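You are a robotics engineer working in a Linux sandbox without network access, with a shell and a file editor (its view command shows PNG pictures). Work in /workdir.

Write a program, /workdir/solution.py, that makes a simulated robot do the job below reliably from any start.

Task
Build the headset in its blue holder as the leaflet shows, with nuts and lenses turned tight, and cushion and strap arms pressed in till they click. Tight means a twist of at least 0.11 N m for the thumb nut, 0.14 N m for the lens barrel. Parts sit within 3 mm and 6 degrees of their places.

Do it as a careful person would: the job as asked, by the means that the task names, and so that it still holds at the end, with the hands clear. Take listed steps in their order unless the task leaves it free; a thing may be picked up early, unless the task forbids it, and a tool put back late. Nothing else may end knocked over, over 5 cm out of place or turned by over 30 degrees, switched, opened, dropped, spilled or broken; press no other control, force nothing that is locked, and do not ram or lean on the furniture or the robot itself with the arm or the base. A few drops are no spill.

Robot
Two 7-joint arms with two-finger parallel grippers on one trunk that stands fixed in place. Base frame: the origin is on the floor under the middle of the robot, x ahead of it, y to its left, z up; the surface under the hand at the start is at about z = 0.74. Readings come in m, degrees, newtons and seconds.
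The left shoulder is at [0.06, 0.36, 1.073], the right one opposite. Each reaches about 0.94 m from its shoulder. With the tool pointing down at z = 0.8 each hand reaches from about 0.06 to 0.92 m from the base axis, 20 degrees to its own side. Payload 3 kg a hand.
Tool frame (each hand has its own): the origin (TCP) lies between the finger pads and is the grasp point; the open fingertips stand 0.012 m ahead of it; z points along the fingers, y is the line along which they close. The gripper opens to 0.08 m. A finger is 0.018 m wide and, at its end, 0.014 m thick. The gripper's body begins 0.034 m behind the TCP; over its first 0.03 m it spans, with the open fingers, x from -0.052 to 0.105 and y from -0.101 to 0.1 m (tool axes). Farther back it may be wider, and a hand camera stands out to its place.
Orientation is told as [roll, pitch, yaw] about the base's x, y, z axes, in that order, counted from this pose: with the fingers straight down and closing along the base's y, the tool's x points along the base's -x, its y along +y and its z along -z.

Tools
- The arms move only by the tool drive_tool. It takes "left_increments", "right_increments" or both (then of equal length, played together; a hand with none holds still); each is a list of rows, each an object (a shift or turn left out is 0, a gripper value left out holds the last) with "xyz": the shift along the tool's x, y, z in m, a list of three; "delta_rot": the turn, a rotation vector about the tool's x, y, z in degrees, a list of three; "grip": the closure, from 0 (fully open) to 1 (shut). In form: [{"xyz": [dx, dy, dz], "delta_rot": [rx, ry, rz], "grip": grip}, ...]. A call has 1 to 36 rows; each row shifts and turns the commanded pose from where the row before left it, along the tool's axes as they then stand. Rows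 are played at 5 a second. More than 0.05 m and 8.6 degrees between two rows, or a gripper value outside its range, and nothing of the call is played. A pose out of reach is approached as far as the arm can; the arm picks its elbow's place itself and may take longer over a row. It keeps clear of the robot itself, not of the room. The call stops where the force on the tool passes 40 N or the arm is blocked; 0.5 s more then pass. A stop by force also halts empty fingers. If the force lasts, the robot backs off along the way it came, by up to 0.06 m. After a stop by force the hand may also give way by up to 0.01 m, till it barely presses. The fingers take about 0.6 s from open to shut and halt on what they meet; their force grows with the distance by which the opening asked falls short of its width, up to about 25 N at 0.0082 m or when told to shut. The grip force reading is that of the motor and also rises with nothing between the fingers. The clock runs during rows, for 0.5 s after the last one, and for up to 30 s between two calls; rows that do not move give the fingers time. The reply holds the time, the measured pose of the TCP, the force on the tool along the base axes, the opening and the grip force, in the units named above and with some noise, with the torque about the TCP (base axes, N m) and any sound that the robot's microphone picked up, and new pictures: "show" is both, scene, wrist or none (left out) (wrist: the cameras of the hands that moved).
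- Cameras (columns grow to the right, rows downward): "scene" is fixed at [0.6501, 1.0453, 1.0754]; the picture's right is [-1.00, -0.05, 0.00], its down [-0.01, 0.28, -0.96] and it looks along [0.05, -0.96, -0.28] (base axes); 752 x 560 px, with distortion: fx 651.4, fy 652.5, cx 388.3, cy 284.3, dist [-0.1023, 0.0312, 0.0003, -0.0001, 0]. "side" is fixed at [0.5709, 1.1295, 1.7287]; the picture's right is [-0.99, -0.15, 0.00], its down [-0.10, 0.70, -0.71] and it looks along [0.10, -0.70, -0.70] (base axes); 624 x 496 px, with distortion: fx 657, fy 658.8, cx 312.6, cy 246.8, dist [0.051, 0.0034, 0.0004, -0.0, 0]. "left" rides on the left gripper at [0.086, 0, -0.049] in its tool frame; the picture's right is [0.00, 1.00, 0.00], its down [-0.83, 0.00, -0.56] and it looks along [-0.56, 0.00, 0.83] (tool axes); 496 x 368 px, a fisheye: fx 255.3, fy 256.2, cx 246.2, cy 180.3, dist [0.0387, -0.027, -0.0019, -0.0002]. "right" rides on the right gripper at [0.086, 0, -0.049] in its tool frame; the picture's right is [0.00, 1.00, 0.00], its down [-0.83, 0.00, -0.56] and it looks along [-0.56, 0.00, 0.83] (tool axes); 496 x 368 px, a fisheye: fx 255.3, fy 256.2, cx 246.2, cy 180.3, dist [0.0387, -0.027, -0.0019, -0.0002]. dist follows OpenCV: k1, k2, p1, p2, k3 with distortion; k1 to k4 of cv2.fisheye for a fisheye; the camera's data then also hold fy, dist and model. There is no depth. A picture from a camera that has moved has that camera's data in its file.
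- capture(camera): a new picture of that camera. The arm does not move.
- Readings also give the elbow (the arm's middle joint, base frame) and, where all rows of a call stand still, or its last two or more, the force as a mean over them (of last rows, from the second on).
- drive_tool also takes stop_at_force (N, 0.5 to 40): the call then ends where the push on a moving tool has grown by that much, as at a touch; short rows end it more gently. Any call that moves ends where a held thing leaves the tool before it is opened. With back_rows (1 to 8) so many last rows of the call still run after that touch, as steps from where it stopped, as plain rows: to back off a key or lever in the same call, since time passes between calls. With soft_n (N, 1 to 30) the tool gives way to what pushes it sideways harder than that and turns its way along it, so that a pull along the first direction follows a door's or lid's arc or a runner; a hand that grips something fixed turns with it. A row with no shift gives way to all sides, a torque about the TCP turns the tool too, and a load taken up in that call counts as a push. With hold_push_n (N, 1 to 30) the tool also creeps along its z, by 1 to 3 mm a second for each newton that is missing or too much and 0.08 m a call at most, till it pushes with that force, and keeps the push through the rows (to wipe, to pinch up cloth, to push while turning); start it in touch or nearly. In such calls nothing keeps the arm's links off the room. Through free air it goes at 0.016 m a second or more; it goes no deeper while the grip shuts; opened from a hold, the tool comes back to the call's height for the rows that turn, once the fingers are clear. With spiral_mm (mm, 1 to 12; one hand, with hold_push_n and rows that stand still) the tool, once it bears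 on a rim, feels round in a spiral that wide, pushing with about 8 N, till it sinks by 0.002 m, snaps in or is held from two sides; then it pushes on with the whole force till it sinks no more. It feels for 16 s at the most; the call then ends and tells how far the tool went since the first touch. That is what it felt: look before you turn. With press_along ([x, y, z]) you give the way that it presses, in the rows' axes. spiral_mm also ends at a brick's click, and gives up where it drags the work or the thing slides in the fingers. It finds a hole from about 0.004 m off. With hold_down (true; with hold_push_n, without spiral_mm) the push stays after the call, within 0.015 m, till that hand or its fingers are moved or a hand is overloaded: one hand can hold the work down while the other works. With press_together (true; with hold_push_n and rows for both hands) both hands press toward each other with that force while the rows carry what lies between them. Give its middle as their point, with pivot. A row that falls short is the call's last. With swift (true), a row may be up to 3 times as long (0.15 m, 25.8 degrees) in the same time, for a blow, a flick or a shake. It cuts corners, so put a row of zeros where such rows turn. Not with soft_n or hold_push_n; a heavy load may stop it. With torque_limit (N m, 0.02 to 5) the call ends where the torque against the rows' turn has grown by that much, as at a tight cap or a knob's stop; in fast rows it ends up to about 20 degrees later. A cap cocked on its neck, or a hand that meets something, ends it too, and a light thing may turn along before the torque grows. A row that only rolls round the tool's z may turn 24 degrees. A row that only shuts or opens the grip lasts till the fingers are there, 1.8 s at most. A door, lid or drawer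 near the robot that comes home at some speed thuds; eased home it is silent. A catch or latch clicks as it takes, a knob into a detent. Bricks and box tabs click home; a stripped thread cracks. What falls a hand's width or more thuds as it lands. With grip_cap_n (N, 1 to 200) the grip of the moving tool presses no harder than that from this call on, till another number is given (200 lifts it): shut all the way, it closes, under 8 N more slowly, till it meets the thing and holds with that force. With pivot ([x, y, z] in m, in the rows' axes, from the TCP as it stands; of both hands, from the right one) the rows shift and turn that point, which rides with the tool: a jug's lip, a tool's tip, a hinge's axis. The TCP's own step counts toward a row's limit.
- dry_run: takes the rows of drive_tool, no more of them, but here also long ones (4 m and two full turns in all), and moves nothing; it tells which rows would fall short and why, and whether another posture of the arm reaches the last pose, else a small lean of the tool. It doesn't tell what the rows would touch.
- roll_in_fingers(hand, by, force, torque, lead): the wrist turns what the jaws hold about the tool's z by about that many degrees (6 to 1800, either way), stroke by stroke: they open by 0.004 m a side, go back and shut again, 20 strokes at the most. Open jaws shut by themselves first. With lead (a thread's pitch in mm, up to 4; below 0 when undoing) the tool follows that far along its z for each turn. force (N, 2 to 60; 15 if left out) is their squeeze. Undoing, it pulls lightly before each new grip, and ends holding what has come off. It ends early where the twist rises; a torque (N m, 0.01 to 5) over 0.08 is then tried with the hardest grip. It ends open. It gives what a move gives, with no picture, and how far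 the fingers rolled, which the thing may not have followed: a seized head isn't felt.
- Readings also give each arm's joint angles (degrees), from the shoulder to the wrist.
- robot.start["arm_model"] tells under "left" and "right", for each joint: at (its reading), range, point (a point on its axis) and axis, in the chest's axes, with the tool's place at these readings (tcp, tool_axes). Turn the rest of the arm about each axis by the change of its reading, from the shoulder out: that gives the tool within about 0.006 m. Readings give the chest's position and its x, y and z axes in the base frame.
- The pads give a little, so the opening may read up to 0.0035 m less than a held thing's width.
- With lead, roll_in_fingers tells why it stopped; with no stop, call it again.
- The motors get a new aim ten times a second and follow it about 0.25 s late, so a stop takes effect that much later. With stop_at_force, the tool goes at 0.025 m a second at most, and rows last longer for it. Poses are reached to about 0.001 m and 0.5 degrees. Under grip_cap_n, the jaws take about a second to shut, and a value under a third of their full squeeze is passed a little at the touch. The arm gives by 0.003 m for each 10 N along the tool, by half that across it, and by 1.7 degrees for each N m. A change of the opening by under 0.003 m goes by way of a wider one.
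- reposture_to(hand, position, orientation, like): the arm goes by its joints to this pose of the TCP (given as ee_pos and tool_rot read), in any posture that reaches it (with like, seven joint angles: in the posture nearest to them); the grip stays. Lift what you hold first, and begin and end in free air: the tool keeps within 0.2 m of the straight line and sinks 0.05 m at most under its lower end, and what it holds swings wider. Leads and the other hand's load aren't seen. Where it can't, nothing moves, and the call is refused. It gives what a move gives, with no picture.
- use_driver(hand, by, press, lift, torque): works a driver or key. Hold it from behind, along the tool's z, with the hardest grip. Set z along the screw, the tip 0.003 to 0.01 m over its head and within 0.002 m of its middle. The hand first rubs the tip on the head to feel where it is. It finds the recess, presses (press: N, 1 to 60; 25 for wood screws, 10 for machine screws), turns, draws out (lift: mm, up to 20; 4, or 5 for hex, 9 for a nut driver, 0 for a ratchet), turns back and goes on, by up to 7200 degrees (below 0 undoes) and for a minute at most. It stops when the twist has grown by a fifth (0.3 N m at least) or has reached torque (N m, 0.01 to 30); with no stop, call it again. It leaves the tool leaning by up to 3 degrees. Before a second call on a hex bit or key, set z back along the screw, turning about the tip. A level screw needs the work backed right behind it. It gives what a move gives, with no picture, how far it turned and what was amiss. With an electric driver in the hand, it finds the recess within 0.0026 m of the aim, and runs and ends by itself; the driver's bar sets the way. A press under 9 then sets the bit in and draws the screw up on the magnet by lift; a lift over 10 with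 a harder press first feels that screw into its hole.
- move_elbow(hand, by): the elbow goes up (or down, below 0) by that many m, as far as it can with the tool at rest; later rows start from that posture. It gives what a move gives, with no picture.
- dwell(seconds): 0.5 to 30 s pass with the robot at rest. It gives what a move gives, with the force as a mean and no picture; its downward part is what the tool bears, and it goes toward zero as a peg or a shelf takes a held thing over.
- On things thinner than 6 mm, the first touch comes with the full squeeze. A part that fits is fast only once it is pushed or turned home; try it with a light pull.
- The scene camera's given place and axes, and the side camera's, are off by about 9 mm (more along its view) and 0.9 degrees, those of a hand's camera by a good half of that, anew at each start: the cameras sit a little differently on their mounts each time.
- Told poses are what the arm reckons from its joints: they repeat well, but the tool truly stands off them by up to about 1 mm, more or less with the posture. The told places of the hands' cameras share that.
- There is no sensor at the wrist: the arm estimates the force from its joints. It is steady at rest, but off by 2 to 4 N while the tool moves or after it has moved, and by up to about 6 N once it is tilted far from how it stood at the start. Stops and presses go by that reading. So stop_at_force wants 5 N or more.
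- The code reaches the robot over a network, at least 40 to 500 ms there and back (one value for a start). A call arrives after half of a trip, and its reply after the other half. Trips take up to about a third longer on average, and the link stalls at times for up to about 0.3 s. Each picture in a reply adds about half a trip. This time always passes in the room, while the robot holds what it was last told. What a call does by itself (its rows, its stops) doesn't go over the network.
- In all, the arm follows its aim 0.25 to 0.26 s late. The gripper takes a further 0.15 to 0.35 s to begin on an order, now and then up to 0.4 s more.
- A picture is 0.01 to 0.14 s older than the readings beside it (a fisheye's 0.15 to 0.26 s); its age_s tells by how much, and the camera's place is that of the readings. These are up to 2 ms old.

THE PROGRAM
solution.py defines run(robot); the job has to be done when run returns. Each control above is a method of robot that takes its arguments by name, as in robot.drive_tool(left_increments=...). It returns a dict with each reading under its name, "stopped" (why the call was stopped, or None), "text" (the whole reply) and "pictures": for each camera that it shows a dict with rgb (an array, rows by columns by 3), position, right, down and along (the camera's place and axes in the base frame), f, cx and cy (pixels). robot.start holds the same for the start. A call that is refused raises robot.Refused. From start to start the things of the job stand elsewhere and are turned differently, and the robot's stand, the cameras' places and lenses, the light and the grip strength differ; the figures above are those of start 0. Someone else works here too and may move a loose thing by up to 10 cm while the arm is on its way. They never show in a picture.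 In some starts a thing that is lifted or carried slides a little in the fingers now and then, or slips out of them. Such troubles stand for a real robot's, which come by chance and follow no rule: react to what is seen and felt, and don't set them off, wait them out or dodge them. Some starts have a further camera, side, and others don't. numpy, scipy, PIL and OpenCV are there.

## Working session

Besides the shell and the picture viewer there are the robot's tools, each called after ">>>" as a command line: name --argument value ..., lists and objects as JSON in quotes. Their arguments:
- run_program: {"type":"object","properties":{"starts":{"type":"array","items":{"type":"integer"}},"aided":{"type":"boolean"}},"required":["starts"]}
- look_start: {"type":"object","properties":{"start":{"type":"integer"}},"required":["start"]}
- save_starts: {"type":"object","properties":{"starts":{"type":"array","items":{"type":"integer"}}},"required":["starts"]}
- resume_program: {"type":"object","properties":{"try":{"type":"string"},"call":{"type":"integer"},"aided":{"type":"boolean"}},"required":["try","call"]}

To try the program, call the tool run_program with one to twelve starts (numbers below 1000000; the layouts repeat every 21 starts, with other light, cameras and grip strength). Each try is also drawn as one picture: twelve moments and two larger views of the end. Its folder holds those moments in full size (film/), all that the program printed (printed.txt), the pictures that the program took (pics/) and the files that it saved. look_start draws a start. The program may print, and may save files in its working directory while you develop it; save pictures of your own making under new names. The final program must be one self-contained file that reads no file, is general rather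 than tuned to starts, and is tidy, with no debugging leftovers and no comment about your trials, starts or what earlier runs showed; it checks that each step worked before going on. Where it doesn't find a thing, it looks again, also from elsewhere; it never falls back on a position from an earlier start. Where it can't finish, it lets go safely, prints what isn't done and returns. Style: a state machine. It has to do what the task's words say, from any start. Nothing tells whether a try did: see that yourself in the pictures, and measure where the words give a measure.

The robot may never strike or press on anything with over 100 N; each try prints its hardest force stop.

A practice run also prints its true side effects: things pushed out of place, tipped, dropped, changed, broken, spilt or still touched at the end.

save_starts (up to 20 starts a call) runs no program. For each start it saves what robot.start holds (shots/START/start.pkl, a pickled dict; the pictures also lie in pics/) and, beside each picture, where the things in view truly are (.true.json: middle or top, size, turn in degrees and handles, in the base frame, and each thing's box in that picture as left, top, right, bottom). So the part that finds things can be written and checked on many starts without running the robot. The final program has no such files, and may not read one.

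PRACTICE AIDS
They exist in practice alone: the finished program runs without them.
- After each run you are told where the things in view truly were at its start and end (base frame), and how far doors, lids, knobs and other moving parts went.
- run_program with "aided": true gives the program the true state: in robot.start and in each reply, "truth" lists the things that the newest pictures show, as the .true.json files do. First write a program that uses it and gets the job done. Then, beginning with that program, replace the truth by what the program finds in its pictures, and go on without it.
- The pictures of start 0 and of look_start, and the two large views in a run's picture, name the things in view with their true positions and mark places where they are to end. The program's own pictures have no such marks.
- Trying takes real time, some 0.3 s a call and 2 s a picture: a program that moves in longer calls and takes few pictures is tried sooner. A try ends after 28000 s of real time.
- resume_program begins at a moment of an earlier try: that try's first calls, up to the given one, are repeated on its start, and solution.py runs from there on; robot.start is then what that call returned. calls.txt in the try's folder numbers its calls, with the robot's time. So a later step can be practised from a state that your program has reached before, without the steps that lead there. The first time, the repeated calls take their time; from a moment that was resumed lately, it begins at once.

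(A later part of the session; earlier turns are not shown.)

```bash
cd /workdir; cat src/00_head.py src/10_geometry.py src/20_shape.py src/40_vision.py
```

```text
import collections
import contextlib
import functools
import itertools
import math

import cv2
import numpy as np
from scipy import ndimage, optimize, special
from scipy.spatial.transform import Rotation
from scipy.stats import qmc

# ---------------------------------------------------------------- geometry

def placed(x=0.0, y=0.0, z=0.0, yaw=0.0):
    """An upright pose."""
    c, s = math.cos(math.radians(yaw)), math.sin(math.radians(yaw))
    return np.array([[c, -s, 0, x], [s, c, 0, y], [0, 0, 1, z], [0, 0, 0, 1.0]])


def frame(axes, origin):
    pose = np.eye(4)
    pose[:3, :3], pose[:3, 3] = axes, origin
    return pose


def turn(vector):
    """The rotation matrix of a rotation vector in degrees."""
    return cv2.Rodrigues(np.radians(np.asarray(vector, float)))[0]


def turn_of(axes):
    return Rotation.from_matrix(axes[:3, :3]).as_rotvec(degrees=True)


def motion(six):
    """A pose from a shift and a rotation vector."""
    return frame(turn(six[3:]), six[:3])


def six_of(pose):
    return np.r_[pose[:3, 3], turn_of(pose)]


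def inverse(pose):
    return np.linalg.inv(pose)


def apply(pose, points):
    return np.asarray(points, float) @ pose[:3, :3].T + pose[:3, 3]


def shifted(pose, shift):
    return frame(pose[:3, :3], pose[:3, 3] + shift)


def raised(pose, height):
    return shifted(pose, [0, 0, height])


def levelled(pose, z):
    return placed(*pose[:2, 3], z, yaw_of(pose))


def yaw_of(pose):
    return math.degrees(math.atan2(pose[1, 0] - pose[0, 1], pose[0, 0] + pose[1, 1]))


def tilt_of(pose):
    return math.degrees(math.acos(min(1.0, max(-1.0, pose[2, 2]))))


def wrap(angle, period=360.0):
    return (angle + period / 2) % period - period / 2


def unit(vector):
    return vector / np.maximum(np.linalg.norm(vector, axis=-1, keepdims=True), 1e-9)


def distance(a, b):
    return float(np.linalg.norm(a[:3, 3] - b[:3, 3]))


def rectangle(u, v, length, width):
    return np.array([[1, -1], [1, 1], [-1, 1], [-1, -1]]) * [length / 2, width / 2] + [u, v]


def circle(u, v, radius, sides=24):
    angles = np.arange(sides) * 2 * np.pi / sides
    return np.c_[u + radius * np.cos(angles), v + radius * np.sin(angles)]


def mirrored(half):
    """A closed outline from its right half, given from front to back."""
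    half = np.array(half, float)
    return np.r_[half, half[::-1] * [-1, 1]]


def inset(outline, by):
    along = unit(np.roll(outline, -1, 0) - outline)
    inward = np.c_[-along[:, 1], along[:, 0]]
    both = inward + np.roll(inward, 1, 0)
    return outline + by * both / np.sum(both * inward, 1, keepdims=True)
# ---------------------------------------------------------------- models of things

UP, NOWHERE = (0, 0, 1), (0, 0, 0)


class Shape:
    """A rigid thing in its own frame: upright prisms, and the edges a camera sees of them.

    An edge's sign is 1 where the thing's side of it is the brighter, -1 where it is the
    darker and 0 where that depends on the light.
    """

    BORDER = 40.0

    def __init__(self, spacing, period=360, cell=0.5):
        """spacing lies between edge samples; after a turn by the period (0: any) it is the same."""
        self.spacing, self.period, self.cell = spacing, period, cell
        self.samples, self.prisms, self.swatches = [], [], {}
        self.lines = 0

    def line(self, a, b, sign=0, weight=1.0, seen=NOWHERE, unseen=NOWHERE, bulge=0.0):
        """A straight edge that counts while one face looks toward the camera and another away.

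        With a bulge it is the right-hand outline of a rod of that radius.
        """
        a, b = np.array(a, float), np.array(b, float)
        length = np.linalg.norm(b - a)
        margin = 1.0 if length > 9 else 0.0
        count = max(1, round((length - 2 * margin) / self.spacing)) if weight else 0
        for s in margin + (np.arange(count) + 0.5) / max(count, 1) * (length - 2 * margin):
            self.samples.append([*(a + (b - a) * s / length), *((b - a) / length), sign, weight,
                                 *seen, *unseen, bulge, self.lines])
        self.lines += 1

    def mark(self, outline, z, sign=0, weight=1.0):
        """A level outline, with the thing on the left of its way."""
        for a, b in zip(outline, np.roll(outline, -1, 0)):
            self.line([*a, z], [*b, z], sign, weight, UP)

    def walls(self, outline, low, high, sign=0, top=1.0, crease=0.5, sides=0.5, foot=0.5):
        """The edges of upright walls, weighted by kind; a crease is a top edge over a wall in view."""
        ends = np.roll(outline, -1, 0)
        along = unit(ends - outline)
        outward = np.c_[along[:, 1], -along[:, 0], np.zeros(len(along))]
        for a, b, before, face in zip(outline, ends, np.roll(outward, 1, 0), outward):
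            self.line([*a, high], [*b, high], sign, top, UP, face)
            self.line([*a, high], [*b, high], 1, crease, UP, -face)
            self.line([*a, low], [*b, low], sign if sign < 0 else 0, foot, face)
            self.line([*a, low], [*a, high], sign if sign < 0 else 0, sides, before, face)
            self.line([*a, high], [*a, low], sign if sign < 0 else 0, sides, face, before)

    def prism(self, outline, low, high, holes=(), **edges):
        """A solid with the edges of its outer walls."""
        self.bulk(outline, low, high, holes)
        self.walls(outline, low, high, **edges)

    def bulk(self, outline, low, high, holes=()):
        """A solid that hides and obstructs."""
        self.prisms.append((low, high, outline, holes))

    def swatch(self, colour, points, z):
        """Places where the thing shows a known colour."""
        self.swatches.setdefault(colour, []).extend((u, v, z) for u, v in points)

    def finish(self):
        table = np.array(self.samples)
        self.points, self.tangents = table[:, :3], table[:, 3:6]
        self.signs, self.weights = table[:, 6], table[:, 7]
        self.faces = table[:, 8:14].reshape(-1, 2, 3)
        self.bulges = table[:, 14:15]
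        self.ids = table[:, 15].astype(int)
        corners = np.concatenate([outline for _, _, outline, _ in self.prisms])
        self.height = max(high for _, high, _, _ in self.prisms)
        self.radius = float(np.linalg.norm(corners, axis=1).max())
        self.origin = corners.min(0) - self.BORDER
        bottom = min(low for low, _, _, _ in self.prisms)
        self.box = np.array([[*corners.min(0), bottom], [*corners.max(0), self.height]]) + [[-self.BORDER], [self.BORDER]]
        self.extent = float(np.linalg.norm(np.abs(self.box).max(0) - self.BORDER)) + self.BORDER
        size = np.ceil((corners.max(0) + self.BORDER - self.origin) / self.cell).astype(int)
        layers = {}
        for low, high, outline, holes in self.prisms:
            mask = np.zeros(4 * size[::-1], np.uint8)
            for ring, value in [(outline, 255)] + [(hole, 0) for hole in holes]:
                cells = np.round((ring - self.origin) / self.cell * 4 - 0.5).astype(np.int32)
                cv2.fillPoly(mask, [cells], value)
            mask = cv2.resize(mask, tuple(size), interpolation=cv2.INTER_AREA) > 160
            layers[low, high] = layers.get((low, high), False) | mask
        self.layers = []
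        for (low, high), mask in layers.items():
            outside, inside = ndimage.distance_transform_edt(~mask), ndimage.distance_transform_edt(mask)
            field = np.where(mask, 0.5 - inside, outside - 0.5) * self.cell
            self.layers.append((low, high, field.astype(np.float32).T))
        return self

    def clearance(self, points):
        """How far points in the thing's frame are from it; negative inside, BORDER at most."""
        size = self.layers[0][2].shape
        cells = np.floor((points[..., :2] - self.origin) / self.cell).astype(int)
        i, j = np.clip(cells[..., 0], 0, size[0] - 1), np.clip(cells[..., 1], 0, size[1] - 1)
        least = np.full(points.shape[:-1], self.BORDER)
        for low, high, field in self.layers:
            across = field[i, j]
            over = np.maximum(points[..., 2] - high, low - points[..., 2])
            gap = np.hypot(np.maximum(across, 0), np.maximum(over, 0))
            least = np.minimum(least, gap + np.minimum(np.maximum(across, over), 0))
        return least

    def hides(self, points, eye):
        """Which points, in the thing's frame, it hides from the eye."""
        way = unit(eye - points)
        hidden = np.zeros(len(points), bool)
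        nearest = np.clip(-np.sum(points * way, 1), 0, None)
        near = np.linalg.norm(points + way * nearest[:, None], axis=1) < self.radius + self.height
        index = np.flatnonzero(near)
        reach = np.linalg.norm(eye - points[index], axis=1)
        gone = np.full(len(index), 1.0)
        for _ in range(40):
            if not len(index):
                break
            gap = self.clearance(points[index] + way[index] * gone[:, None])
            hidden[index[gap < -0.3]] = True
            gone = gone + np.maximum(gap, 1.0)
            going = (gap >= -0.3) & (gone < reach)
            index, gone, reach = index[going], gone[going], reach[going]
        return hidden


def grid(u, v, length, width, columns, rows):
    us = np.linspace(-length / 2, length / 2, columns) if columns > 1 else [0]
    vs = np.linspace(-width / 2, width / 2, rows) if rows > 1 else [0]
    return [(u + a, v + b) for a in us for b in vs]


def around(outline, count):
    """Points spread evenly along a closed outline."""
    ring = np.r_[outline, outline[:1]]
    run = np.r_[0, np.cumsum(np.linalg.norm(np.diff(ring, axis=0), axis=1))]
    at = (np.arange(count) + 0.5) / count * run[-1]
    return np.c_[np.interp(at, run, ring[:, 0]), np.interp(at, run, ring[:, 1])]
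# ---------------------------------------------------------------- seeing

GAMMA = 2.2
# Colours as logarithms of brightness, red to green and blue to green, all against the bench's:
# where the colour lies when it is dull, where when it glares, and how far it scatters.
COLOURS = {
    'bench': ((-0.5, -0.01, 0.01), (0.2, 0.0, 0.0), (0.12, 0.025, 0.03)),
    'blue': ((-0.6, -0.34, 0.39), (-0.05, -0.2, 0.22), (0.2, 0.05, 0.06)),
    'brass': ((-0.65, 0.25, -1.3), (0.45, 0.06, -0.2), (0.3, 0.05, 0.13)),
    'dark': ((-1.9, -0.04, 0.07), (-0.55, -0.04, 0.07), (0.2, 0.06, 0.07)),
    'foam': ((-0.5, -0.05, 0.09), (-0.05, -0.05, 0.09), (0.15, 0.03, 0.04)),
    'green': ((-0.75, -0.72, -0.28), (-0.25, -0.3, -0.1), (0.25, 0.1, 0.08)),
    'grey': ((-0.15, -0.05, 0.09), (0.25, -0.05, 0.08), (0.12, 0.025, 0.03)),
    'label': ((-0.1, -0.05, 0.08), (0.6, -0.01, 0.02), (0.1, 0.03, 0.04)),
    'navy': ((-1.4, -0.26, 0.6), (-0.5, -0.08, 0.2), (0.3, 0.07, 0.08)),
    'orange': ((-0.45, 0.38, -0.46), (0.1, 0.2, -0.16), (0.22, 0.05, 0.07)),
    'teal': ((-0.85, -0.26, 0.16), (0.1, -0.16, 0.12), (0.2, 0.05, 0.05)),
    'white': ((0.2, -0.03, 0.05), (0.6, 0.0, 0.0), (0.1, 0.04, 0.05)),
}
BENCH_Z = 740.0
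BENCH_LOW, BENCH_HIGH = np.array([490.0, -650.0]), np.array([1000.0, 750.0])


def plane_points(low, high, step, z):
    """A level grid of points, indexed by x and y."""
    x, y = np.meshgrid(np.arange(low[0], high[0], step), np.arange(low[1], high[1], step), indexing='ij')
    return np.stack([x, y, np.full(x.shape, z)], -1)


def gripper_boxes(width):
    """The gripper as boxes in the tool's frame, each a low and a high corner; fingers first."""
    boxes = []
    for side in (-1, 1):
        for half, inner, outer, back, tip in ((9, 0, 14.5, -4, 12), (9.5, 8, 19, -12, -4),
                                              (10, 12, 24, -20, -12), (10.5, 0, 27.5, -34, -20)):
            ys = sorted([side * (width / 2 + inner), side * (width / 2 + outer)])
            boxes.append(((-half, ys[0], back), (half, ys[1], tip)))
    boxes += [((-23, -102, -110), (23, 102, -34)), ((-53, -18, -84), (-23, 18, -43)),
              ((74, -17, -84), (113, 17, -47))]
    return np.array(boxes, float)


class View:
    """A picture of a hand's camera, with where it was taken from and the things known to cover the bench."""

    def __init__(self, picture, tool, mount, width, covers=()):
        self.picture, self.tool, self.width, self.covers = picture, tool, width, covers
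        self.rgb = np.ascontiguousarray(picture['rgb'])
        self.smooth = cv2.GaussianBlur((self.rgb.astype(np.float32) / 255) ** GAMMA, (0, 0), 0.6)
        self.focal = np.array([picture['f'], picture.get('fy', picture['f'])])
        self.centre = np.array([picture['cx'], picture['cy']])
        self.remount(mount)
        self.tones, self.maps = None, {}

    def likeness(self, colour):
        """A map of how much the picture looks like one of the colours, from 0 to 1."""
        if self.tones is None:
            logs = np.log(cv2.GaussianBlur(self.rgb.astype(np.float32), (0, 0), 0.7) + 6)
            tones = np.dstack([logs.mean(-1), logs[..., 0] - logs[..., 1], logs[..., 2] - logs[..., 1]])
            points = plane_points(BENCH_LOW + [20, 170], BENCH_HIGH - [20, 170], 8, BENCH_Z).reshape(-1, 3)
            points = points[self.shows(points, self.covers)]
            points = points[np.argsort(np.linalg.norm(points - self.eye, axis=1))[:2500]]
            bench = self.sample(tones, self.project(points)[None])[0] if len(points) else tones[180]
            self.tones = tones - np.median(bench, 0)
        if colour not in self.maps:
            dull, glaring, scatter = np.array(COLOURS[colour], np.float32)
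            off, span = (self.tones - dull) / scatter, (glaring - dull) / scatter
            off -= np.clip(off @ span / (span @ span), 0, 1)[..., None] * span
            self.maps[colour] = 1 / (1 + np.sum(off * off, -1) / 6) ** 3
        return self.maps[colour]

    def colour_match(self, shape, pose, others=()):
        """How well the colours of a thing at this pose are borne out."""
        shares = []
        for colour, points in shape.swatches.items():
            points = apply(pose, points)
            values = self.sample(self.likeness(colour), self.project(points)[None])[0]
            shares.append(np.where(self.shows(points, others), values, 0.25).mean())
        return float(np.prod(shares) ** (1 / len(shares)))

    def remount(self, mount):
        self.mount = mount
        self.camera = self.tool @ mount
        self.eye = self.camera[:3, 3]

    def project(self, points):
        q = (points - self.eye) @ self.camera[:3, :3]
        r = np.maximum(np.hypot(q[..., 0], q[..., 1]), 1e-9)
        angle = np.minimum(np.arctan2(r, q[..., 2]), 1.35)
        k, square = self.picture['dist'], angle * angle
        bent = angle * (1 + square * (k[0] + square * (k[1] + square * (k[2] + square * k[3]))))
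        return q[..., :2] * (bent / r)[..., None] * self.focal + self.centre

    def sample(self, image, pixels):
        pixels = pixels.astype(np.float32)
        return cv2.remap(image, pixels[..., 0], pixels[..., 1], cv2.INTER_LINEAR, borderMode=cv2.BORDER_REPLICATE)

    def shows(self, points, things=()):
        """Which points are in the picture and hidden neither by the gripper nor by the things."""
        pixels = self.project(points)
        seen = np.all((pixels > 5) & (pixels < np.array(self.rgb.shape[1::-1]) - 6), -1)
        seen &= np.linalg.norm((pixels - self.centre) / self.focal, axis=-1) < 1.0
        eye = self.mount[:3, 3]
        way = apply(inverse(self.tool), points) - eye
        way = np.where(np.abs(way) < 1e-6, 1e-6, way)
        for low, high in gripper_boxes(self.width)[:9]:
            a, b = (low - 1.2 - eye) / way, (high + 1.2 - eye) / way
            enter, leave = np.minimum(a, b).max(-1), np.maximum(a, b).min(-1)
            seen &= ~((enter < leave) & (enter < 1) & (leave > 0))
        for shape, pose in things:
            back = inverse(pose)
            seen[seen] = ~shape.hides(apply(back, points[seen]), apply(back, self.eye))
        return seen

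    def edges(self, things, others=()):
        """The edge samples of the things that are in view: points, tangents, signs, weights."""
        found = []
        for shape, pose in things:
            to_eye = apply(inverse(pose), self.eye) - shape.points
            facing = np.einsum('nkj,nj->nk', shape.faces, to_eye)
            keep = (facing[:, 0] >= 0) & (facing[:, 1] <= 0)
            keep &= np.abs(np.sum(unit(to_eye) * shape.tangents, 1)) < 0.96
            points = apply(pose, shape.points + shape.bulges * unit(np.cross(shape.tangents, to_eye)))
            keep[keep] = self.shows(points[keep], list(things) + list(others))
            found.append(np.c_[points, shape.tangents @ pose[:3, :3].T, shape.signs, shape.weights, shape.ids][keep])
        return np.concatenate(found)

    def profiles(self, edges, reach):
        """The picture's contrast across each edge sample, at every half pixel out to the reach."""
        pixels = self.project(edges[:, :3])
        along = unit(self.project(edges[:, :3] + 0.5 * edges[:, 3:6]) - pixels)
        across = np.c_[along[:, 1], -along[:, 0]]
        steps = np.arange(-reach - 0.5, reach + 0.6, 0.5)
        line = pixels[:, None] + steps[None, :, None] * across[:, None]
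        colour = sum(self.sample(self.smooth, line + k * along[:, None]) for k in (-1.2, 0, 1.2)) / 3
        slope = colour[:, 2:] - colour[:, :-2]
        bright = slope.mean(-1)
        hue = np.linalg.norm(slope - bright[..., None], axis=-1)
        sign = edges[:, 6:7]
        contrast = np.where(sign == 0, np.hypot(bright, hue), np.maximum(sign * bright, 0))
        level = colour[:, 1:-1].mean(-1) ** (1 / GAMMA)
        strength = contrast / (contrast + GAMMA * level ** (GAMMA - 1) * (0.004 + 0.025 * level) + 1e-6)
        return across, contrast, strength

    def shifts(self, points, across, about):
        """How far each edge sample moves across itself, in pixels, for each motion of a frame."""
        pixels = self.project(points)
        gradient = np.stack([np.sum((self.project(points + 0.1 * axis) - pixels) * across, 1) / 0.1
                             for axis in about[:3, :3].T], 1)
        return np.c_[gradient, np.radians(np.cross(apply(inverse(about), points), gradient))]


def nearest_peaks(contrast, strength):
    """For each profile, the offset in pixels of its best peak near the middle, and its strength."""
    offsets = (np.arange(contrast.shape[1]) - contrast.shape[1] // 2) * 0.5
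    peak = (contrast[:, 1:-1] >= contrast[:, :-2]) & (contrast[:, 1:-1] > contrast[:, 2:])
    merit = peak * strength[:, 1:-1] * np.exp(-0.5 * (offsets[1:-1] / 1.6) ** 2)
    best, rows = merit.argmax(1) + 1, np.arange(len(contrast))
    before, at, after = (contrast[rows, best + k] for k in (-1, 0, 1))
    fine = 0.25 * (before - after) / np.minimum(before - 2 * at + after, -1e-6)
    return offsets[best] + np.clip(fine, -0.25, 0.25), strength[rows, best] * (merit.max(1) > 0)


GUESSES = special.ndtri(qmc.Halton(6, seed=0).random(2000).clip(0.01, 0.99)) * 1.2
Fit = collections.namedtuple('Fit', 'change support count information')


def align(view, things, about, sigma, others=(), search=True):
    """The common motion of the things that best lays their edges on those in the picture.

    sigma is the expected shift along and turn about each axis of the frame 'about'. The result's
    change is that motion in the base frame, its support the share of edges that were found.
    """
    sigma = np.array(sigma, float)
    edges = view.edges(things, others)
    if len(edges) < 8:
        return Fit(np.eye(4), 0.0, 0, np.zeros((6, 6)))

    def moved(six):
        change = about @ motion(six) @ inverse(about)
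        return change, np.c_[apply(change, edges[:, :3]), edges[:, 3:6] @ change[:3, :3].T, edges[:, 6:]]

    six = np.zeros(6)
    for scale in (1.0, 0.45, 0.18) if search else ():
        now = moved(six)[1][::max(1, len(edges) // 200)]
        across, _, strength = view.profiles(now, 20)
        rates = view.shifts(now[:, :3], across, about)
        step = scale * math.sqrt(np.mean(np.sum((rates * sigma) ** 2, 1)))
        strength = ndimage.gaussian_filter1d(strength ** 2, max(0.5, 0.5 * step), axis=1)
        tries = np.r_[np.zeros((1, 6)), GUESSES * sigma * scale]
        cells = np.clip(np.rint(2 * tries @ rates.T).astype(int) + 40, 0, 80)
        merit = strength[np.arange(len(now)), cells] @ now[:, 7] / now[:, 7].sum()
        six = six + tries[np.argmax(merit - 0.002 * np.sum(((six + tries) / sigma) ** 2, 1))]
    if search:
        change = moved(six)[0]
        edges = view.edges([(shape, change @ pose) for shape, pose in things], others)
        if len(edges) < 8:
            return Fit(np.eye(4), 0.0, 0, np.zeros((6, 6)))
        edges = moved(six_of(inverse(motion(six))))[1]
    for tolerance in 1.5, 1.0, 0.7, 0.5, 0.5:
        change, now = moved(six)
        across, contrast, strength = view.profiles(now, 4)
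        offsets, strength = nearest_peaks(contrast, strength)
        rates = np.c_[view.shifts(now[:, :3], across, about), now[:, 6]]
        bloom, extra = 0.0, np.zeros(7)
        for _ in range(3):
            weights = now[:, 7] * strength ** 2 / (1 + ((offsets - rates @ extra) / tolerance) ** 2) ** 2
            weights = weights * 3.0 / (1 + len(now) / 150)
            information = rates.T @ (rates * weights[:, None])
            prior = 1 / np.r_[sigma, 0.3] ** 2
            extra = np.linalg.solve(information + np.diag(prior),
                                    rates.T @ (weights * offsets) - prior * np.r_[six, bloom])
        six = six + extra[:6]
    found = strength * np.exp(-0.5 * ((offsets - rates @ extra) / 0.7) ** 2)
    support = float(np.average(found, weights=now[:, 7]))
    information = information[:6, :6] - np.outer(information[:6, 6], information[6, :6]) / (information[6, 6] + prior[6])
    return Fit(moved(six)[0], support, len(now), information)


def colour_peaks(view, shape, z, low, high, count, yaws):
    """The upright poses between two corners of the bench where a thing's colours match best."""
    step = 2.0 if shape.radius < 40 else 3.5
    rim = int((shape.radius + 20) / step) + 2
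    low, high = np.maximum(low, view.eye[:2] - 520), np.minimum(high, view.eye[:2] + 520)
    if np.any(high - low < 2 * step):
        return []
    cells = plane_points(low - rim * step, high + rim * step, step, z)
    size = np.array(cells.shape[:2]) - 2 * rim
    seen = view.shows(cells[::3, ::3].reshape(-1, 3)).reshape(cells[::3, ::3].shape[:2])
    seen = np.repeat(np.repeat(seen, 3, 0), 3, 1)[:cells.shape[0], :cells.shape[1]]
    layers = {}
    for colour, points in shape.swatches.items():
        for height in {point[2] for point in points}:
            values = view.sample(view.likeness(colour), view.project(cells + [0, 0, height]))
            layers[colour, height] = np.where(seen, values, np.float32(0.15))
    yaws = np.arange(*yaws or (0, max(shape.period, 1)), min(15.0, math.degrees(1.6 * step / shape.radius)))
    best, best_yaw = np.zeros(size, np.float32), np.zeros(size)
    for yaw in yaws:
        match = np.ones(size, np.float32)
        for colour, points in shape.swatches.items():
            total = np.zeros(size, np.float32)
            for (i, j), point in zip(np.rint(apply(placed(yaw=yaw), points)[:, :2] / step).astype(int) + rim, points):
                total += layers[colour, point[2]][i:i + size[0], j:j + size[1]]
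            match *= total / len(points)
        best_yaw[match > best] = yaw
        best = np.maximum(best, match)
    best = cv2.GaussianBlur(best, (0, 0), 0.8) ** (1 / len(shape.swatches))
    peaks = []
    for _ in range(count):
        i, j = np.unravel_index(best.argmax(), size)
        if best[i, j] < 0.3:
            break
        peaks.append(placed(*cells[i + rim, j + rim], best_yaw[i, j]))
        cv2.circle(best, (int(j), int(i)), int(min(shape.radius + 5, 30) / step), 0, -1)
    return peaks


Sighting = collections.namedtuple('Sighting', 'merit pose')
LYING = (2.5, 2.5, 0.3, 0.1, 0.1, 5.0)


def lying(shape, doubt):
    """How far off a thing that lies on the bench may be, along and about each axis."""
    return doubt, doubt, 0.3, 0.1, 0.1, min(5.0, math.degrees(doubt / shape.radius)) if shape.period else 0.01


def sighting(view, shape, guess, sigma, others=()):
    """A thing's pose near a guess, and how well its edges and colours bear it out."""
    sigma = np.array(sigma, float)
    sigma[5] = min(sigma[5], math.degrees(sigma[0] / shape.radius)) if shape.period else 0.01
    fit = align(view, [(shape, guess)], guess, sigma, others)
    pose = fit.change @ guess
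    return Sighting(fit.support * view.colour_match(shape, pose, others), pose)


def sightings(view, shape, z, low=BENCH_LOW, high=BENCH_HIGH, count=3, sigma=LYING, others=(), yaws=None):
    """Where the picture shows such a thing lying between two corners of the bench, best first."""
    turns = [0] if yaws else {0: [0], 90: [0, 22, 45, 67], 180: [0], 360: [0, 180]}[shape.period]
    found = [max((sighting(view, shape, guess @ placed(yaw=yaw), sigma, others) for yaw in turns),
                 key=lambda seen: seen.merit) for guess in colour_peaks(view, shape, z, low, high, count, yaws)]
    return sorted(found, key=lambda seen: -seen.merit)
```

```bash
cd /workdir; cat src/30_models.py src/35_parts.py
```

```text
# The headset's frame: x runs along it, y from the nose to the brow, z up from the bench.
STUD = 73.0
EYE = (32.0, 7.0)
PLATE = 6.0
POCKET = (47.0, -33.5)
BAY = 39.0
SOCKET = 99.5
BROW = [(62.4 + 29.6 * math.sin(a), -18.4 - 29.6 * math.cos(a)) for a in np.radians(np.arange(0, 91, 22.5))]
BROW += [(u, -v) for u, v in BROW[::-1]]
VISOR = mirrored([(5, -28), (12, -32), (20, -44), (28, -48)] + BROW)
BARE = dict(crease=0, sides=0, foot=0)


def cover_shape(shape=None):
    """The front cover with its studs and camera pockets, alone or added to a shape."""
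    shape = shape or Shape(4.0)
    shape.bulk(VISOR, 6, 21, [inset(VISOR, 3)])
    shape.mark(VISOR, 21, 1)
    shape.mark(inset(VISOR, 3)[::-1], 21, 1, 0.6)
    shape.bulk(VISOR, 6, 11)
    for side in (-1, 1):
        shape.prism(rectangle(side * STUD, 5, 9.6, 41.6), 11, 15, sign=1, top=0.4, crease=0.4, sides=0, foot=0)
        shape.prism(circle(side * STUD, 0, 2.5, 12), 15, 55, top=0, crease=0, sides=0.4, foot=0)
        shape.bulk(circle(side * STUD, 0, 2.5, 12), 15, 60)
        shape.mark(circle(side * POCKET[0], POCKET[1], 5, 12), 11.2, -1, 2.0)
        shape.bulk(rectangle(side * POCKET[0], POCKET[1], 21.2, 21.2), 11, 16.5,
                   [rectangle(side * POCKET[0], POCKET[1], 17, 17)])
    shape.swatch('white', grid(0, 10, 110, 30, 5, 2), 11)
    return shape.finish()


def holder_shape():
    """The blue holder with the front cover between its posts."""
    shape = Shape(4.0)
    plate = rectangle(0, 0, 235.4, 135.4)
    shape.prism(plate, 0, 6, top=0.6, **BARE)
    for side, (u, v) in itertools.product((-1, 1), ((50, -54.6), (50, 54.6), (98.6, 0))):
        shape.prism(circle(side * u, v, 6.1, 12), 6, 15.5, sign=-1, crease=0)
    shape.swatch('blue', around(inset(plate, 4), 28), 6)
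    shape.swatch('blue', [(0, -40), (0, -46), (0, -52), (-8, -46), (8, -46)], 6)
    return cover_shape(shape)


def camera_shape():
    shape = Shape(1.5, 90)
    shape.prism(rectangle(0, 0, 15.4, 15.4), 0, 15.5, sides=1.0, foot=0.6)
    shape.mark(rectangle(0, 0, 9.2, 9.2), 16.2, -1)
    shape.swatch('orange', around(rectangle(0, 0, 12.5, 12.5), 8), 15.5)
    shape.swatch('bench', circle(0, 0, 24, 8), 0)
    return shape.finish()


def board_shape():
    shape = Shape(3.0)
    shape.prism(rectangle(0, 0, 160, 56), 0, 2, crease=0, sides=0, foot=1.0)
    shape.prism(rectangle(0, 0, 16, 32), 2, 12.5, top=0.3, **BARE)
    for u, length, width in (-BAY, 49, 37), (BAY, 41, 41):
        bay = rectangle(u, 0, length, width)
        shape.prism(inset(bay, -2), 2, 5.5, [bay], sign=-1, top=0.4, crease=0, sides=0, foot=0.4)
        shape.walls(bay[::-1], 2, 5.5, sign=-1, top=0.4, crease=0, sides=0, foot=0.4)
    for side in (-1, 1):
        shape.mark(circle(side * STUD, -PLATE, 5.1, 12), 2, 1, 2.0)
    shape.swatch('green', grid(-BAY, 0, 36, 22, 4, 3) + grid(BAY, 0, 26, 26, 3, 3) + grid(0, 15, 146, 0, 2, 1), 2)
    shape.swatch('bench', around(rectangle(0, 0, 172, 68), 16), 0)
    return shape.finish()


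def battery_shape():
    shape = Shape(2.5, 180)
    shape.prism(rectangle(0, 0, 47, 35), 0, 9.4)
    for side in (-1, 1):
        shape.line((side * 17, -17, 9.4), (side * 17, 17, 9.4))
        shape.swatch('brass', grid(side * 20.3, 0, 0, 26, 1, 4), 9.4)
    shape.swatch('label', grid(0, 0, 26, 26, 2, 3), 9.4)
    return shape.finish()


def fan_shape():
    shape = Shape(2.5, 90)
    outline = mirrored([(18, -19.6), (19.6, -18), (19.6, 18), (18, 19.6)])
    shape.prism(outline, 0, 9, sign=-1, top=0, crease=0, foot=1.0)
    shape.walls(outline, 0, 9, **BARE)
    shape.mark(circle(0, 0, 7.8, 16), 9, 1)
    shape.swatch('dark', grid(0, 0, 32, 32, 4, 4), 9)
    shape.swatch('bench', around(rectangle(0, 0, 60, 60), 12), 0)
    return shape.finish()


def carrier_shape():
    shape = Shape(3.0)
    shape.prism(rectangle(0, 0, 160, 55.6), 11, 14, crease=0.7, sides=0, foot=0.3)
    for side in (-1, 1):
        shape.bulk(rectangle(side * STUD, 0, 14, 44), 0, 11)
        bay = rectangle(side * EYE[0], EYE[1] - PLATE, 44.8, 44.8)
        shape.prism(inset(bay, -2.5), 14, 17.5, [bay], sign=-1, top=0, crease=0, sides=0, foot=0.3)
        shape.walls(bay[::-1], 14, 17.5, sign=-1, top=0, crease=0, sides=0, foot=0.6)
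        shape.mark(circle(side * STUD, -PLATE, 3.5, 12), 14, -1, 2.0)
        shape.swatch('grey', grid(side * EYE[0], 0, 30, 30, 3, 3) + grid(side * 69, 12, 10, 18, 2, 2), 14)
    shape.swatch('bench', around(rectangle(0, 0, 184, 80), 16), 0)
    return shape.finish()


def screen_shape():
    shape = Shape(2.5, 90)
    shape.prism(rectangle(0, 0, 44, 44), 0, 9, top=0.4, crease=0.4)
    shape.mark(rectangle(0, 0, 40.5, 40.5), 9, -1)
    shape.swatch('navy', grid(0, 0, 32, 32, 4, 4), 9)
    shape.swatch('bench', around(rectangle(0, 0, 64, 64), 8), 0)
    return shape.finish()


def housing_shape():
    shape = Shape(3.5)
    eyes = [circle(side * EYE[0], EYE[1], 21.3) for side in (-1, 1)]
    shape.prism(VISOR, 0, 34, [inset(VISOR, 2.7)], sign=1, sides=0.3, foot=0.1)
    shape.walls(inset(VISOR, 2.7)[::-1], 25.9, 34, sign=1, crease=0.3, sides=0)
    shape.bulk(VISOR, 22, 25.5, eyes)
    for side, eye in zip((-1, 1), eyes):
        shape.prism(circle(side * EYE[0], EYE[1], 23.8), 25.5, 31.3, [eye], top=0.4, crease=0.4, sides=0, foot=0)
        shape.mark(eye[::-1], 31.3, 0, 0.5)
        shape.mark(circle(side * STUD, 0, 3.5, 8), 26.2, -1, 2.0)
        slot = rectangle(side * SOCKET, 0, 9, 18.5)
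        shape.prism(rectangle(side * SOCKET, 0, 15.8, 25.1), 12, 31.8, [slot], sign=1, sides=0.3, foot=0.2)
        shape.mark(slot[::-1], 31.8, 1, 1.5)
        shape.swatch('dark', [(side * u, v) for u, v in ((0, 36), (20, 37), (45, 36), (66, 28), (74, 14), (74, -16),
                                                         (62, -32), (40, -32), (4, -16))], 30)
    shape.swatch('white', around(inset(VISOR, 1.5), 20), 34)
    return shape.finish()


def nut_shape():
    shape = Shape(1.5, 0)
    shape.prism(circle(0, 0, 7.9), 7, 17.2, sides=1.0, foot=0.3)
    shape.prism(circle(0, 0, 6.1), 0, 7, top=0, crease=0, sides=0.3, foot=0.3)
    shape.mark(circle(0, 0, 2.8, 12), 17.2, -1, 2.0)
    shape.swatch('brass', circle(0, 0, 5.3, 8), 17.2)
    shape.swatch('bench', circle(0, 0, 22, 8), 0)
    return shape.finish()


def lens_shape():
    shape = Shape(2.5, 0)
    bore = circle(0, 0, 18.9, 36)
    shape.prism(circle(0, 0, 24.5, 48), 7.3, 20.2, [bore], sign=-1, top=0, crease=1.0, sides=0.7, foot=0.7)
    shape.prism(circle(0, 0, 23.5, 48), 20.2, 21.5, [bore], sign=-1, **BARE)
    shape.walls(bore[::-1], 17.4, 21.5, top=0.5, crease=0.8, sides=0, foot=0.3)
    shape.bulk(circle(0, 0, 19.3), 0, 16.5)
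    shape.swatch('teal', np.r_[circle(0, 0, 13, 8), circle(0, 0, 6, 4)], 19)
    shape.swatch('dark', circle(0, 0, 22, 8), 21)
    shape.swatch('bench', circle(0, 0, 42, 8), 0)
    return shape.finish()


def cushion_shape():
    shape = Shape(3.5)
    rim = mirrored([(28, -48), (44, -48)] + BROW + [(44, 48), (28, 48), (14, 48)])
    across = np.abs(inset(rim, 6)[:, 0]) / 86
    height = 28.3 - 2.4 * across + 22.4 * across ** 2
    outer, inner = np.c_[inset(rim, 4.4), height], np.c_[inset(rim, 8.3), height - 2.2]
    for a, b in itertools.pairwise(range(len(rim))):
        along = unit(rim[b] - rim[a])
        face = np.array([along[1], -along[0], 0])
        shape.line(outer[a], outer[b], bulge=3.7)
        shape.line(inner[b], inner[a], bulge=6.0)
        shape.line([*rim[a], 5.4], [*rim[b], 5.4], -1, 0.7, face)
        shape.line([*inset(rim, 5.7)[b], 0.5], [*inset(rim, 5.7)[a], 0.5], -1, 0.7, -face)
        top = 4 * round(min(height[a], height[b]) / 4)
        for near, far, low in (0.6, 5, 0), (2.5, 12, top - 5):
            shape.bulk(np.r_[inset(rim, near)[[a, b]], inset(rim, far)[[b, a]]], low, top)
    middle = np.c_[inset(rim, 7), height + 3]
    for level in 33, 41, 50:
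        shape.swatch('foam', middle[np.abs(middle[:, 2] - level) < 4.5, :2], level)
    shape.swatch('bench', grid(0, 0, 80, 0, 5, 1) + grid(0, -41, 24, 0, 5, 1), 0)
    return shape.finish()


def strap_shape():
    shape = Shape(2.5)
    shape.prism(rectangle(10.4, 0, 96.8, 24.2), 0, 10.8, sign=1)
    shape.prism(np.array([(-38, 9), (-55.4, 9), (-59.5, 6.8), (-59.5, -6.8), (-55.4, -9), (-38, -9)]),
                1.7, 9.6, sign=-1, crease=0, foot=0.7)
    shape.mark(rectangle(49.9, 0, 3.9, 17.9), 10.9, -1)
    shape.swatch('white', grid(-25, 0, 18, 14, 3, 2) + grid(30, 0, 22, 14, 3, 2), 10.8)
    shape.swatch('dark', grid(-49, 0, 12, 10, 2, 2), 9.6)
    shape.swatch('bench', grid(0, 0, 90, 46, 4, 2), 0)
    return shape.finish()


LEAN = frame(turn([60, 0, 0]), [0, 0, 5])


def leaflet_shape():
    """The leaflet as it is seen, from the middle of its foot."""
    shape = Shape(8.0, cell=2.0)
    corners = apply(LEAN, [(-209, 0, 0), (209, 0, 0), (209, 299, 0), (-209, 299, 0)])
    for a, b in zip(corners, np.roll(corners, -1, 0)):
        shape.line(a, b, 1)
    shape.bulk(rectangle(0, 30, 400, 10), 0, 5)
    for up, us in (6, np.linspace(-200, 200, 21)), (40, (-202, -60, 202)), (80, (-202, -60, 202)):
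        _, v, z = apply(LEAN, [0, up, 0])
        shape.swatch('white', [(u, v) for u in us], z)
    shape.swatch('bench', grid(0, -12, 440, 0, 16, 1) + grid(0, 15, 450, 20, 2, 3), 0)
    return shape.finish()


def stand_shape():
    """The room that the leaflet and its stand take up, in the plane of the sheet."""
    shape = Shape(100.0, cell=2.0)
    shape.prism(rectangle(0, 145, 430, 320), -120, 2)
    return shape.finish()


def brink_shape():
    """What lies beyond the edges of the bench, in the holder's frame."""
    shape = Shape(1000.0, cell=4.0)
    shape.prism(rectangle(0, 50, 1700, 900), -40, -1, [rectangle(0, 80, 1184, 640)])
    return shape.finish()
# ---------------------------------------------------------------- the parts and their places

DOWN = np.diag([-1.0, 1.0, -1.0])
FINGER_TIP, FINGER_HALF = 12.0, 9.0
TILTS = (-20, -10, 0, 10, 20, 30, 40, 50)

# The tool's pose in a part's frame, the width between the pads, what speaks against the grasp,
# and whether it is firm enough to fit the part with or only serves to move it.
Grasp = collections.namedtuple('Grasp', 'pose width tilt cost firm')
# How many degrees a thread takes to come home, and the twist in N m that proves it tight.
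Thread = collections.namedtuple('Thread', 'angle torque')


def pinches(spots, yaws, width, floors, tilts=TILTS, best_tilt=15, cost=0.0, firm=True):
    """Grasps across a part at each spot, closing direction, fingertip height and lean of the tool."""
    grasps = []
    for (u, v), yaw, floor, tilt in itertools.product(spots, yaws, floors, tilts):
        c, s = math.cos(math.radians(tilt)), math.sin(math.radians(tilt))
        tool = frame(turn([0, tilt, 0]) @ DOWN, [3 * s, 0, floor + FINGER_TIP * c + FINGER_HALF * abs(s)])
        extra = abs(tilt - best_tilt) / 30 + 0.15 * (floor - floors[0])
        grasps.append(Grasp(placed(u, v, 0, yaw) @ tool, width, tilt, cost + extra, firm))
    return grasps


def skewed(yaws, width, floor):
    """Grasps across a flat part that close at a slant to its sides, for when nothing else has room."""
    grasps = []
    for skew in -30, -15, 15, 30:
        slant = math.radians(abs(skew))
        grasps += pinches([(0, 0)], [yaw + skew for yaw in yaws], (width + 2 * FINGER_HALF * math.sin(slant)) / math.cos(slant),
                          (floor,), (0, 20, 40, 50), cost=4 + abs(skew) / 5, firm=False)
    return grasps


def round_grasps(width, floor):
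    """Grasps of a round part from every side. Only an upright tool can screw it in."""
    yaws = range(0, 360, 15)
    return (pinches([(0, 0)], yaws, width, (floor,), (0,), 0)
            + pinches([(0, 0)], yaws, width, (floor,), (20, 30, 40, 50), 0, firm=False))


class Kind:
    """What parts of one sort share.

    hover is how far over its seat such a part is lined up, and proud how far over its seat it comes
    to bear before it is screwed or clicked home. One that rocks tips in the fingers at a light touch.
    """

    def __init__(self, name, shape, grasps, hover, proud=0.0, thread=None, rocks=False):
        self.name, self.shape, self.grasps = name, shape, grasps
        self.hover, self.proud, self.thread, self.rocks = hover, proud, thread, rocks


class Place:
    """A place in the headset: the kind of part it takes, and its seat in the headset's frame.

    presses are the ways to set the fingertips on a part that has to click home there.
    """

    def __init__(self, name, kind, seat, presses=()):
        self.name, self.kind, self.seat, self.presses = name, kind, seat, presses
        self.filled = False


class Part:
    """A part that isn't fitted yet: where it was last seen, and the grasps that it may be taken with."""

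    def __init__(self, kind):
        self.kind, self.pose, self.grasps, self.moves = kind, None, kind.grasps, 0

    def distrust(self, failed):
        """Counts a failure against a grasp and those that are much like it."""
        def alike(grasp):
            return distance(grasp.pose, failed.pose) < 8 and grasp.pose[:3, 1] @ failed.pose[:3, 1] > 0.95

        self.grasps = [grasp._replace(cost=grasp.cost + 2 * alike(grasp)) for grasp in self.grasps]


def leaflet_places():
    """The places of the headset in the order of the leaflet."""
    middle, lengthwise, crosswise = [(0, 0)], (90, 270), (0, 180)
    square = lengthwise + crosswise
    camera = Kind('camera module', camera_shape(), pinches(middle, square, 16, (6, 8, 11)) + skewed(square, 16, 6), 14)
    board = Kind('main board', board_shape(),
                 pinches(middle, lengthwise, 16, (4.5, 6)) + pinches(middle, crosswise, 32, (6.5,), cost=2.0, firm=False), 49)
    battery = Kind('battery', battery_shape(),
                   pinches([(-11, 0), (11, 0)], crosswise, 36, (4.7,), cost=0.2)
                   + pinches(middle, crosswise, 36, (4.7,)) + pinches(middle, lengthwise, 48, (4.7,))
                   + skewed(crosswise, 36, 2.5), 9)
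    fan = Kind('fan', fan_shape(),
               pinches([(-11, 0), (11, 0)], crosswise, 40, (4.7,), cost=0.3)
               + pinches([(0, -11), (0, 11)], lengthwise, 40, (4.7,), cost=0.3)
               + pinches(middle, square, 40, (4.7,)) + skewed(square, 40, 2.5), 9)
    carrier = Kind('screen carrier', carrier_shape(),
                   pinches(middle, crosswise, 56, (6.5,))
                   + pinches([(-20, 0), (20, 0)], crosswise, 56, (8,), cost=2.0, firm=False)
                   + pinches([(-45, 0), (45, 0), (-70, 0), (70, 0)], crosswise, 56, (7,), cost=4.0, firm=False)
                   + pinches(middle, lengthwise, 19, (14.8,), cost=5.0, firm=False), 47, rocks=True)
    screen = Kind('eye screen', screen_shape(), pinches(middle, square, 44, (4.5,)) + skewed(square, 44, 2.5), 9)
    housing = Kind('visor housing', housing_shape(),
                   pinches([(0, EYE[1])], lengthwise, 25, (21.5,), best_tilt=0)
                   + pinches([(0, 46.5), (-45, -46.5), (45, -46.5)], crosswise, 3, (27.5,), best_tilt=0, cost=5.0, firm=False)
                   + pinches([(-98, 0), (98, 0)], lengthwise, 18, (27.5,), best_tilt=0, cost=6.0, firm=False), 24)
    nut = Kind('thumb nut', nut_shape(), round_grasps(16, 9.4), 17, 5.0, Thread(2250, 0.135))
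    lens = Kind('lens barrel', lens_shape(), round_grasps(49, 11), 14, 2.0, Thread(90, 0.25))
    cushion = Kind('face cushion', cushion_shape(),
                   pinches([(0, 41)], crosswise, 13, (15, 20), best_tilt=0)
                   + pinches([(-85, 0), (85, 0)], lengthwise, 13, (35,), best_tilt=0, cost=2.0), 24, 1.2)
    strap = Kind('strap arm', strap_shape(),
                 pinches([(20, 0), (30, 0), (40, 0)], (0,), 24.5, (2,), (40, 45, 50), best_tilt=45)
                 + pinches([(5, 0), (-12, 0), (22, 0)], crosswise, 24.5, (3, 7.2), (0, 20), 0, firm=False)
                 + pinches([(-30, 0), (37, 0), (50, 0)], crosswise, 24.5, (3, 7.2), (0, 20), 0, 1.5, False),
                 26, 1.5)

    sides = (('left', -1), ('right', 1))
    standing = frame(turn([0, -90, 0]), [-SOCKET + 5.6, 0, 91.5])
    return [
        *(Place(f'{name} camera module', camera, placed(side * POCKET[0], POCKET[1], 12)) for name, side in sides),
        Place('main board', board, placed(0, PLATE, 15.4)),
        Place('fan', fan, placed(BAY, PLATE, 17.6)),
        Place('battery', battery, placed(-BAY, PLATE, 17.6)),
        Place('screen carrier', carrier, placed(0, PLATE, 17.6)),
        *(Place(f'{name} eye screen', screen, placed(side * EYE[0], EYE[1], 32.3)) for name, side in sides),
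        Place('visor housing', housing, placed(0, 0, 21.4)),
        *(Place(f'{name} thumb nut', nut, placed(side * STUD, 0, 47.5)) for name, side in sides),
        *(Place(f'{name} lens barrel', lens, placed(side * EYE[0], EYE[1], 45.9)) for name, side in sides),
        Place('face cushion', cushion, placed(0, 0, 50.7), pinches(middle, (38, 142, 218, 322), 80, (89,), (0, 10, 20), 0)),
        *(Place(f'{name} strap arm', strap, placed(yaw=90 + 90 * side) @ standing,
                pinches([(side * SOCKET, 0)], square, 0, (150,), (0, 10, 20), 0)) for name, side in sides)]
```

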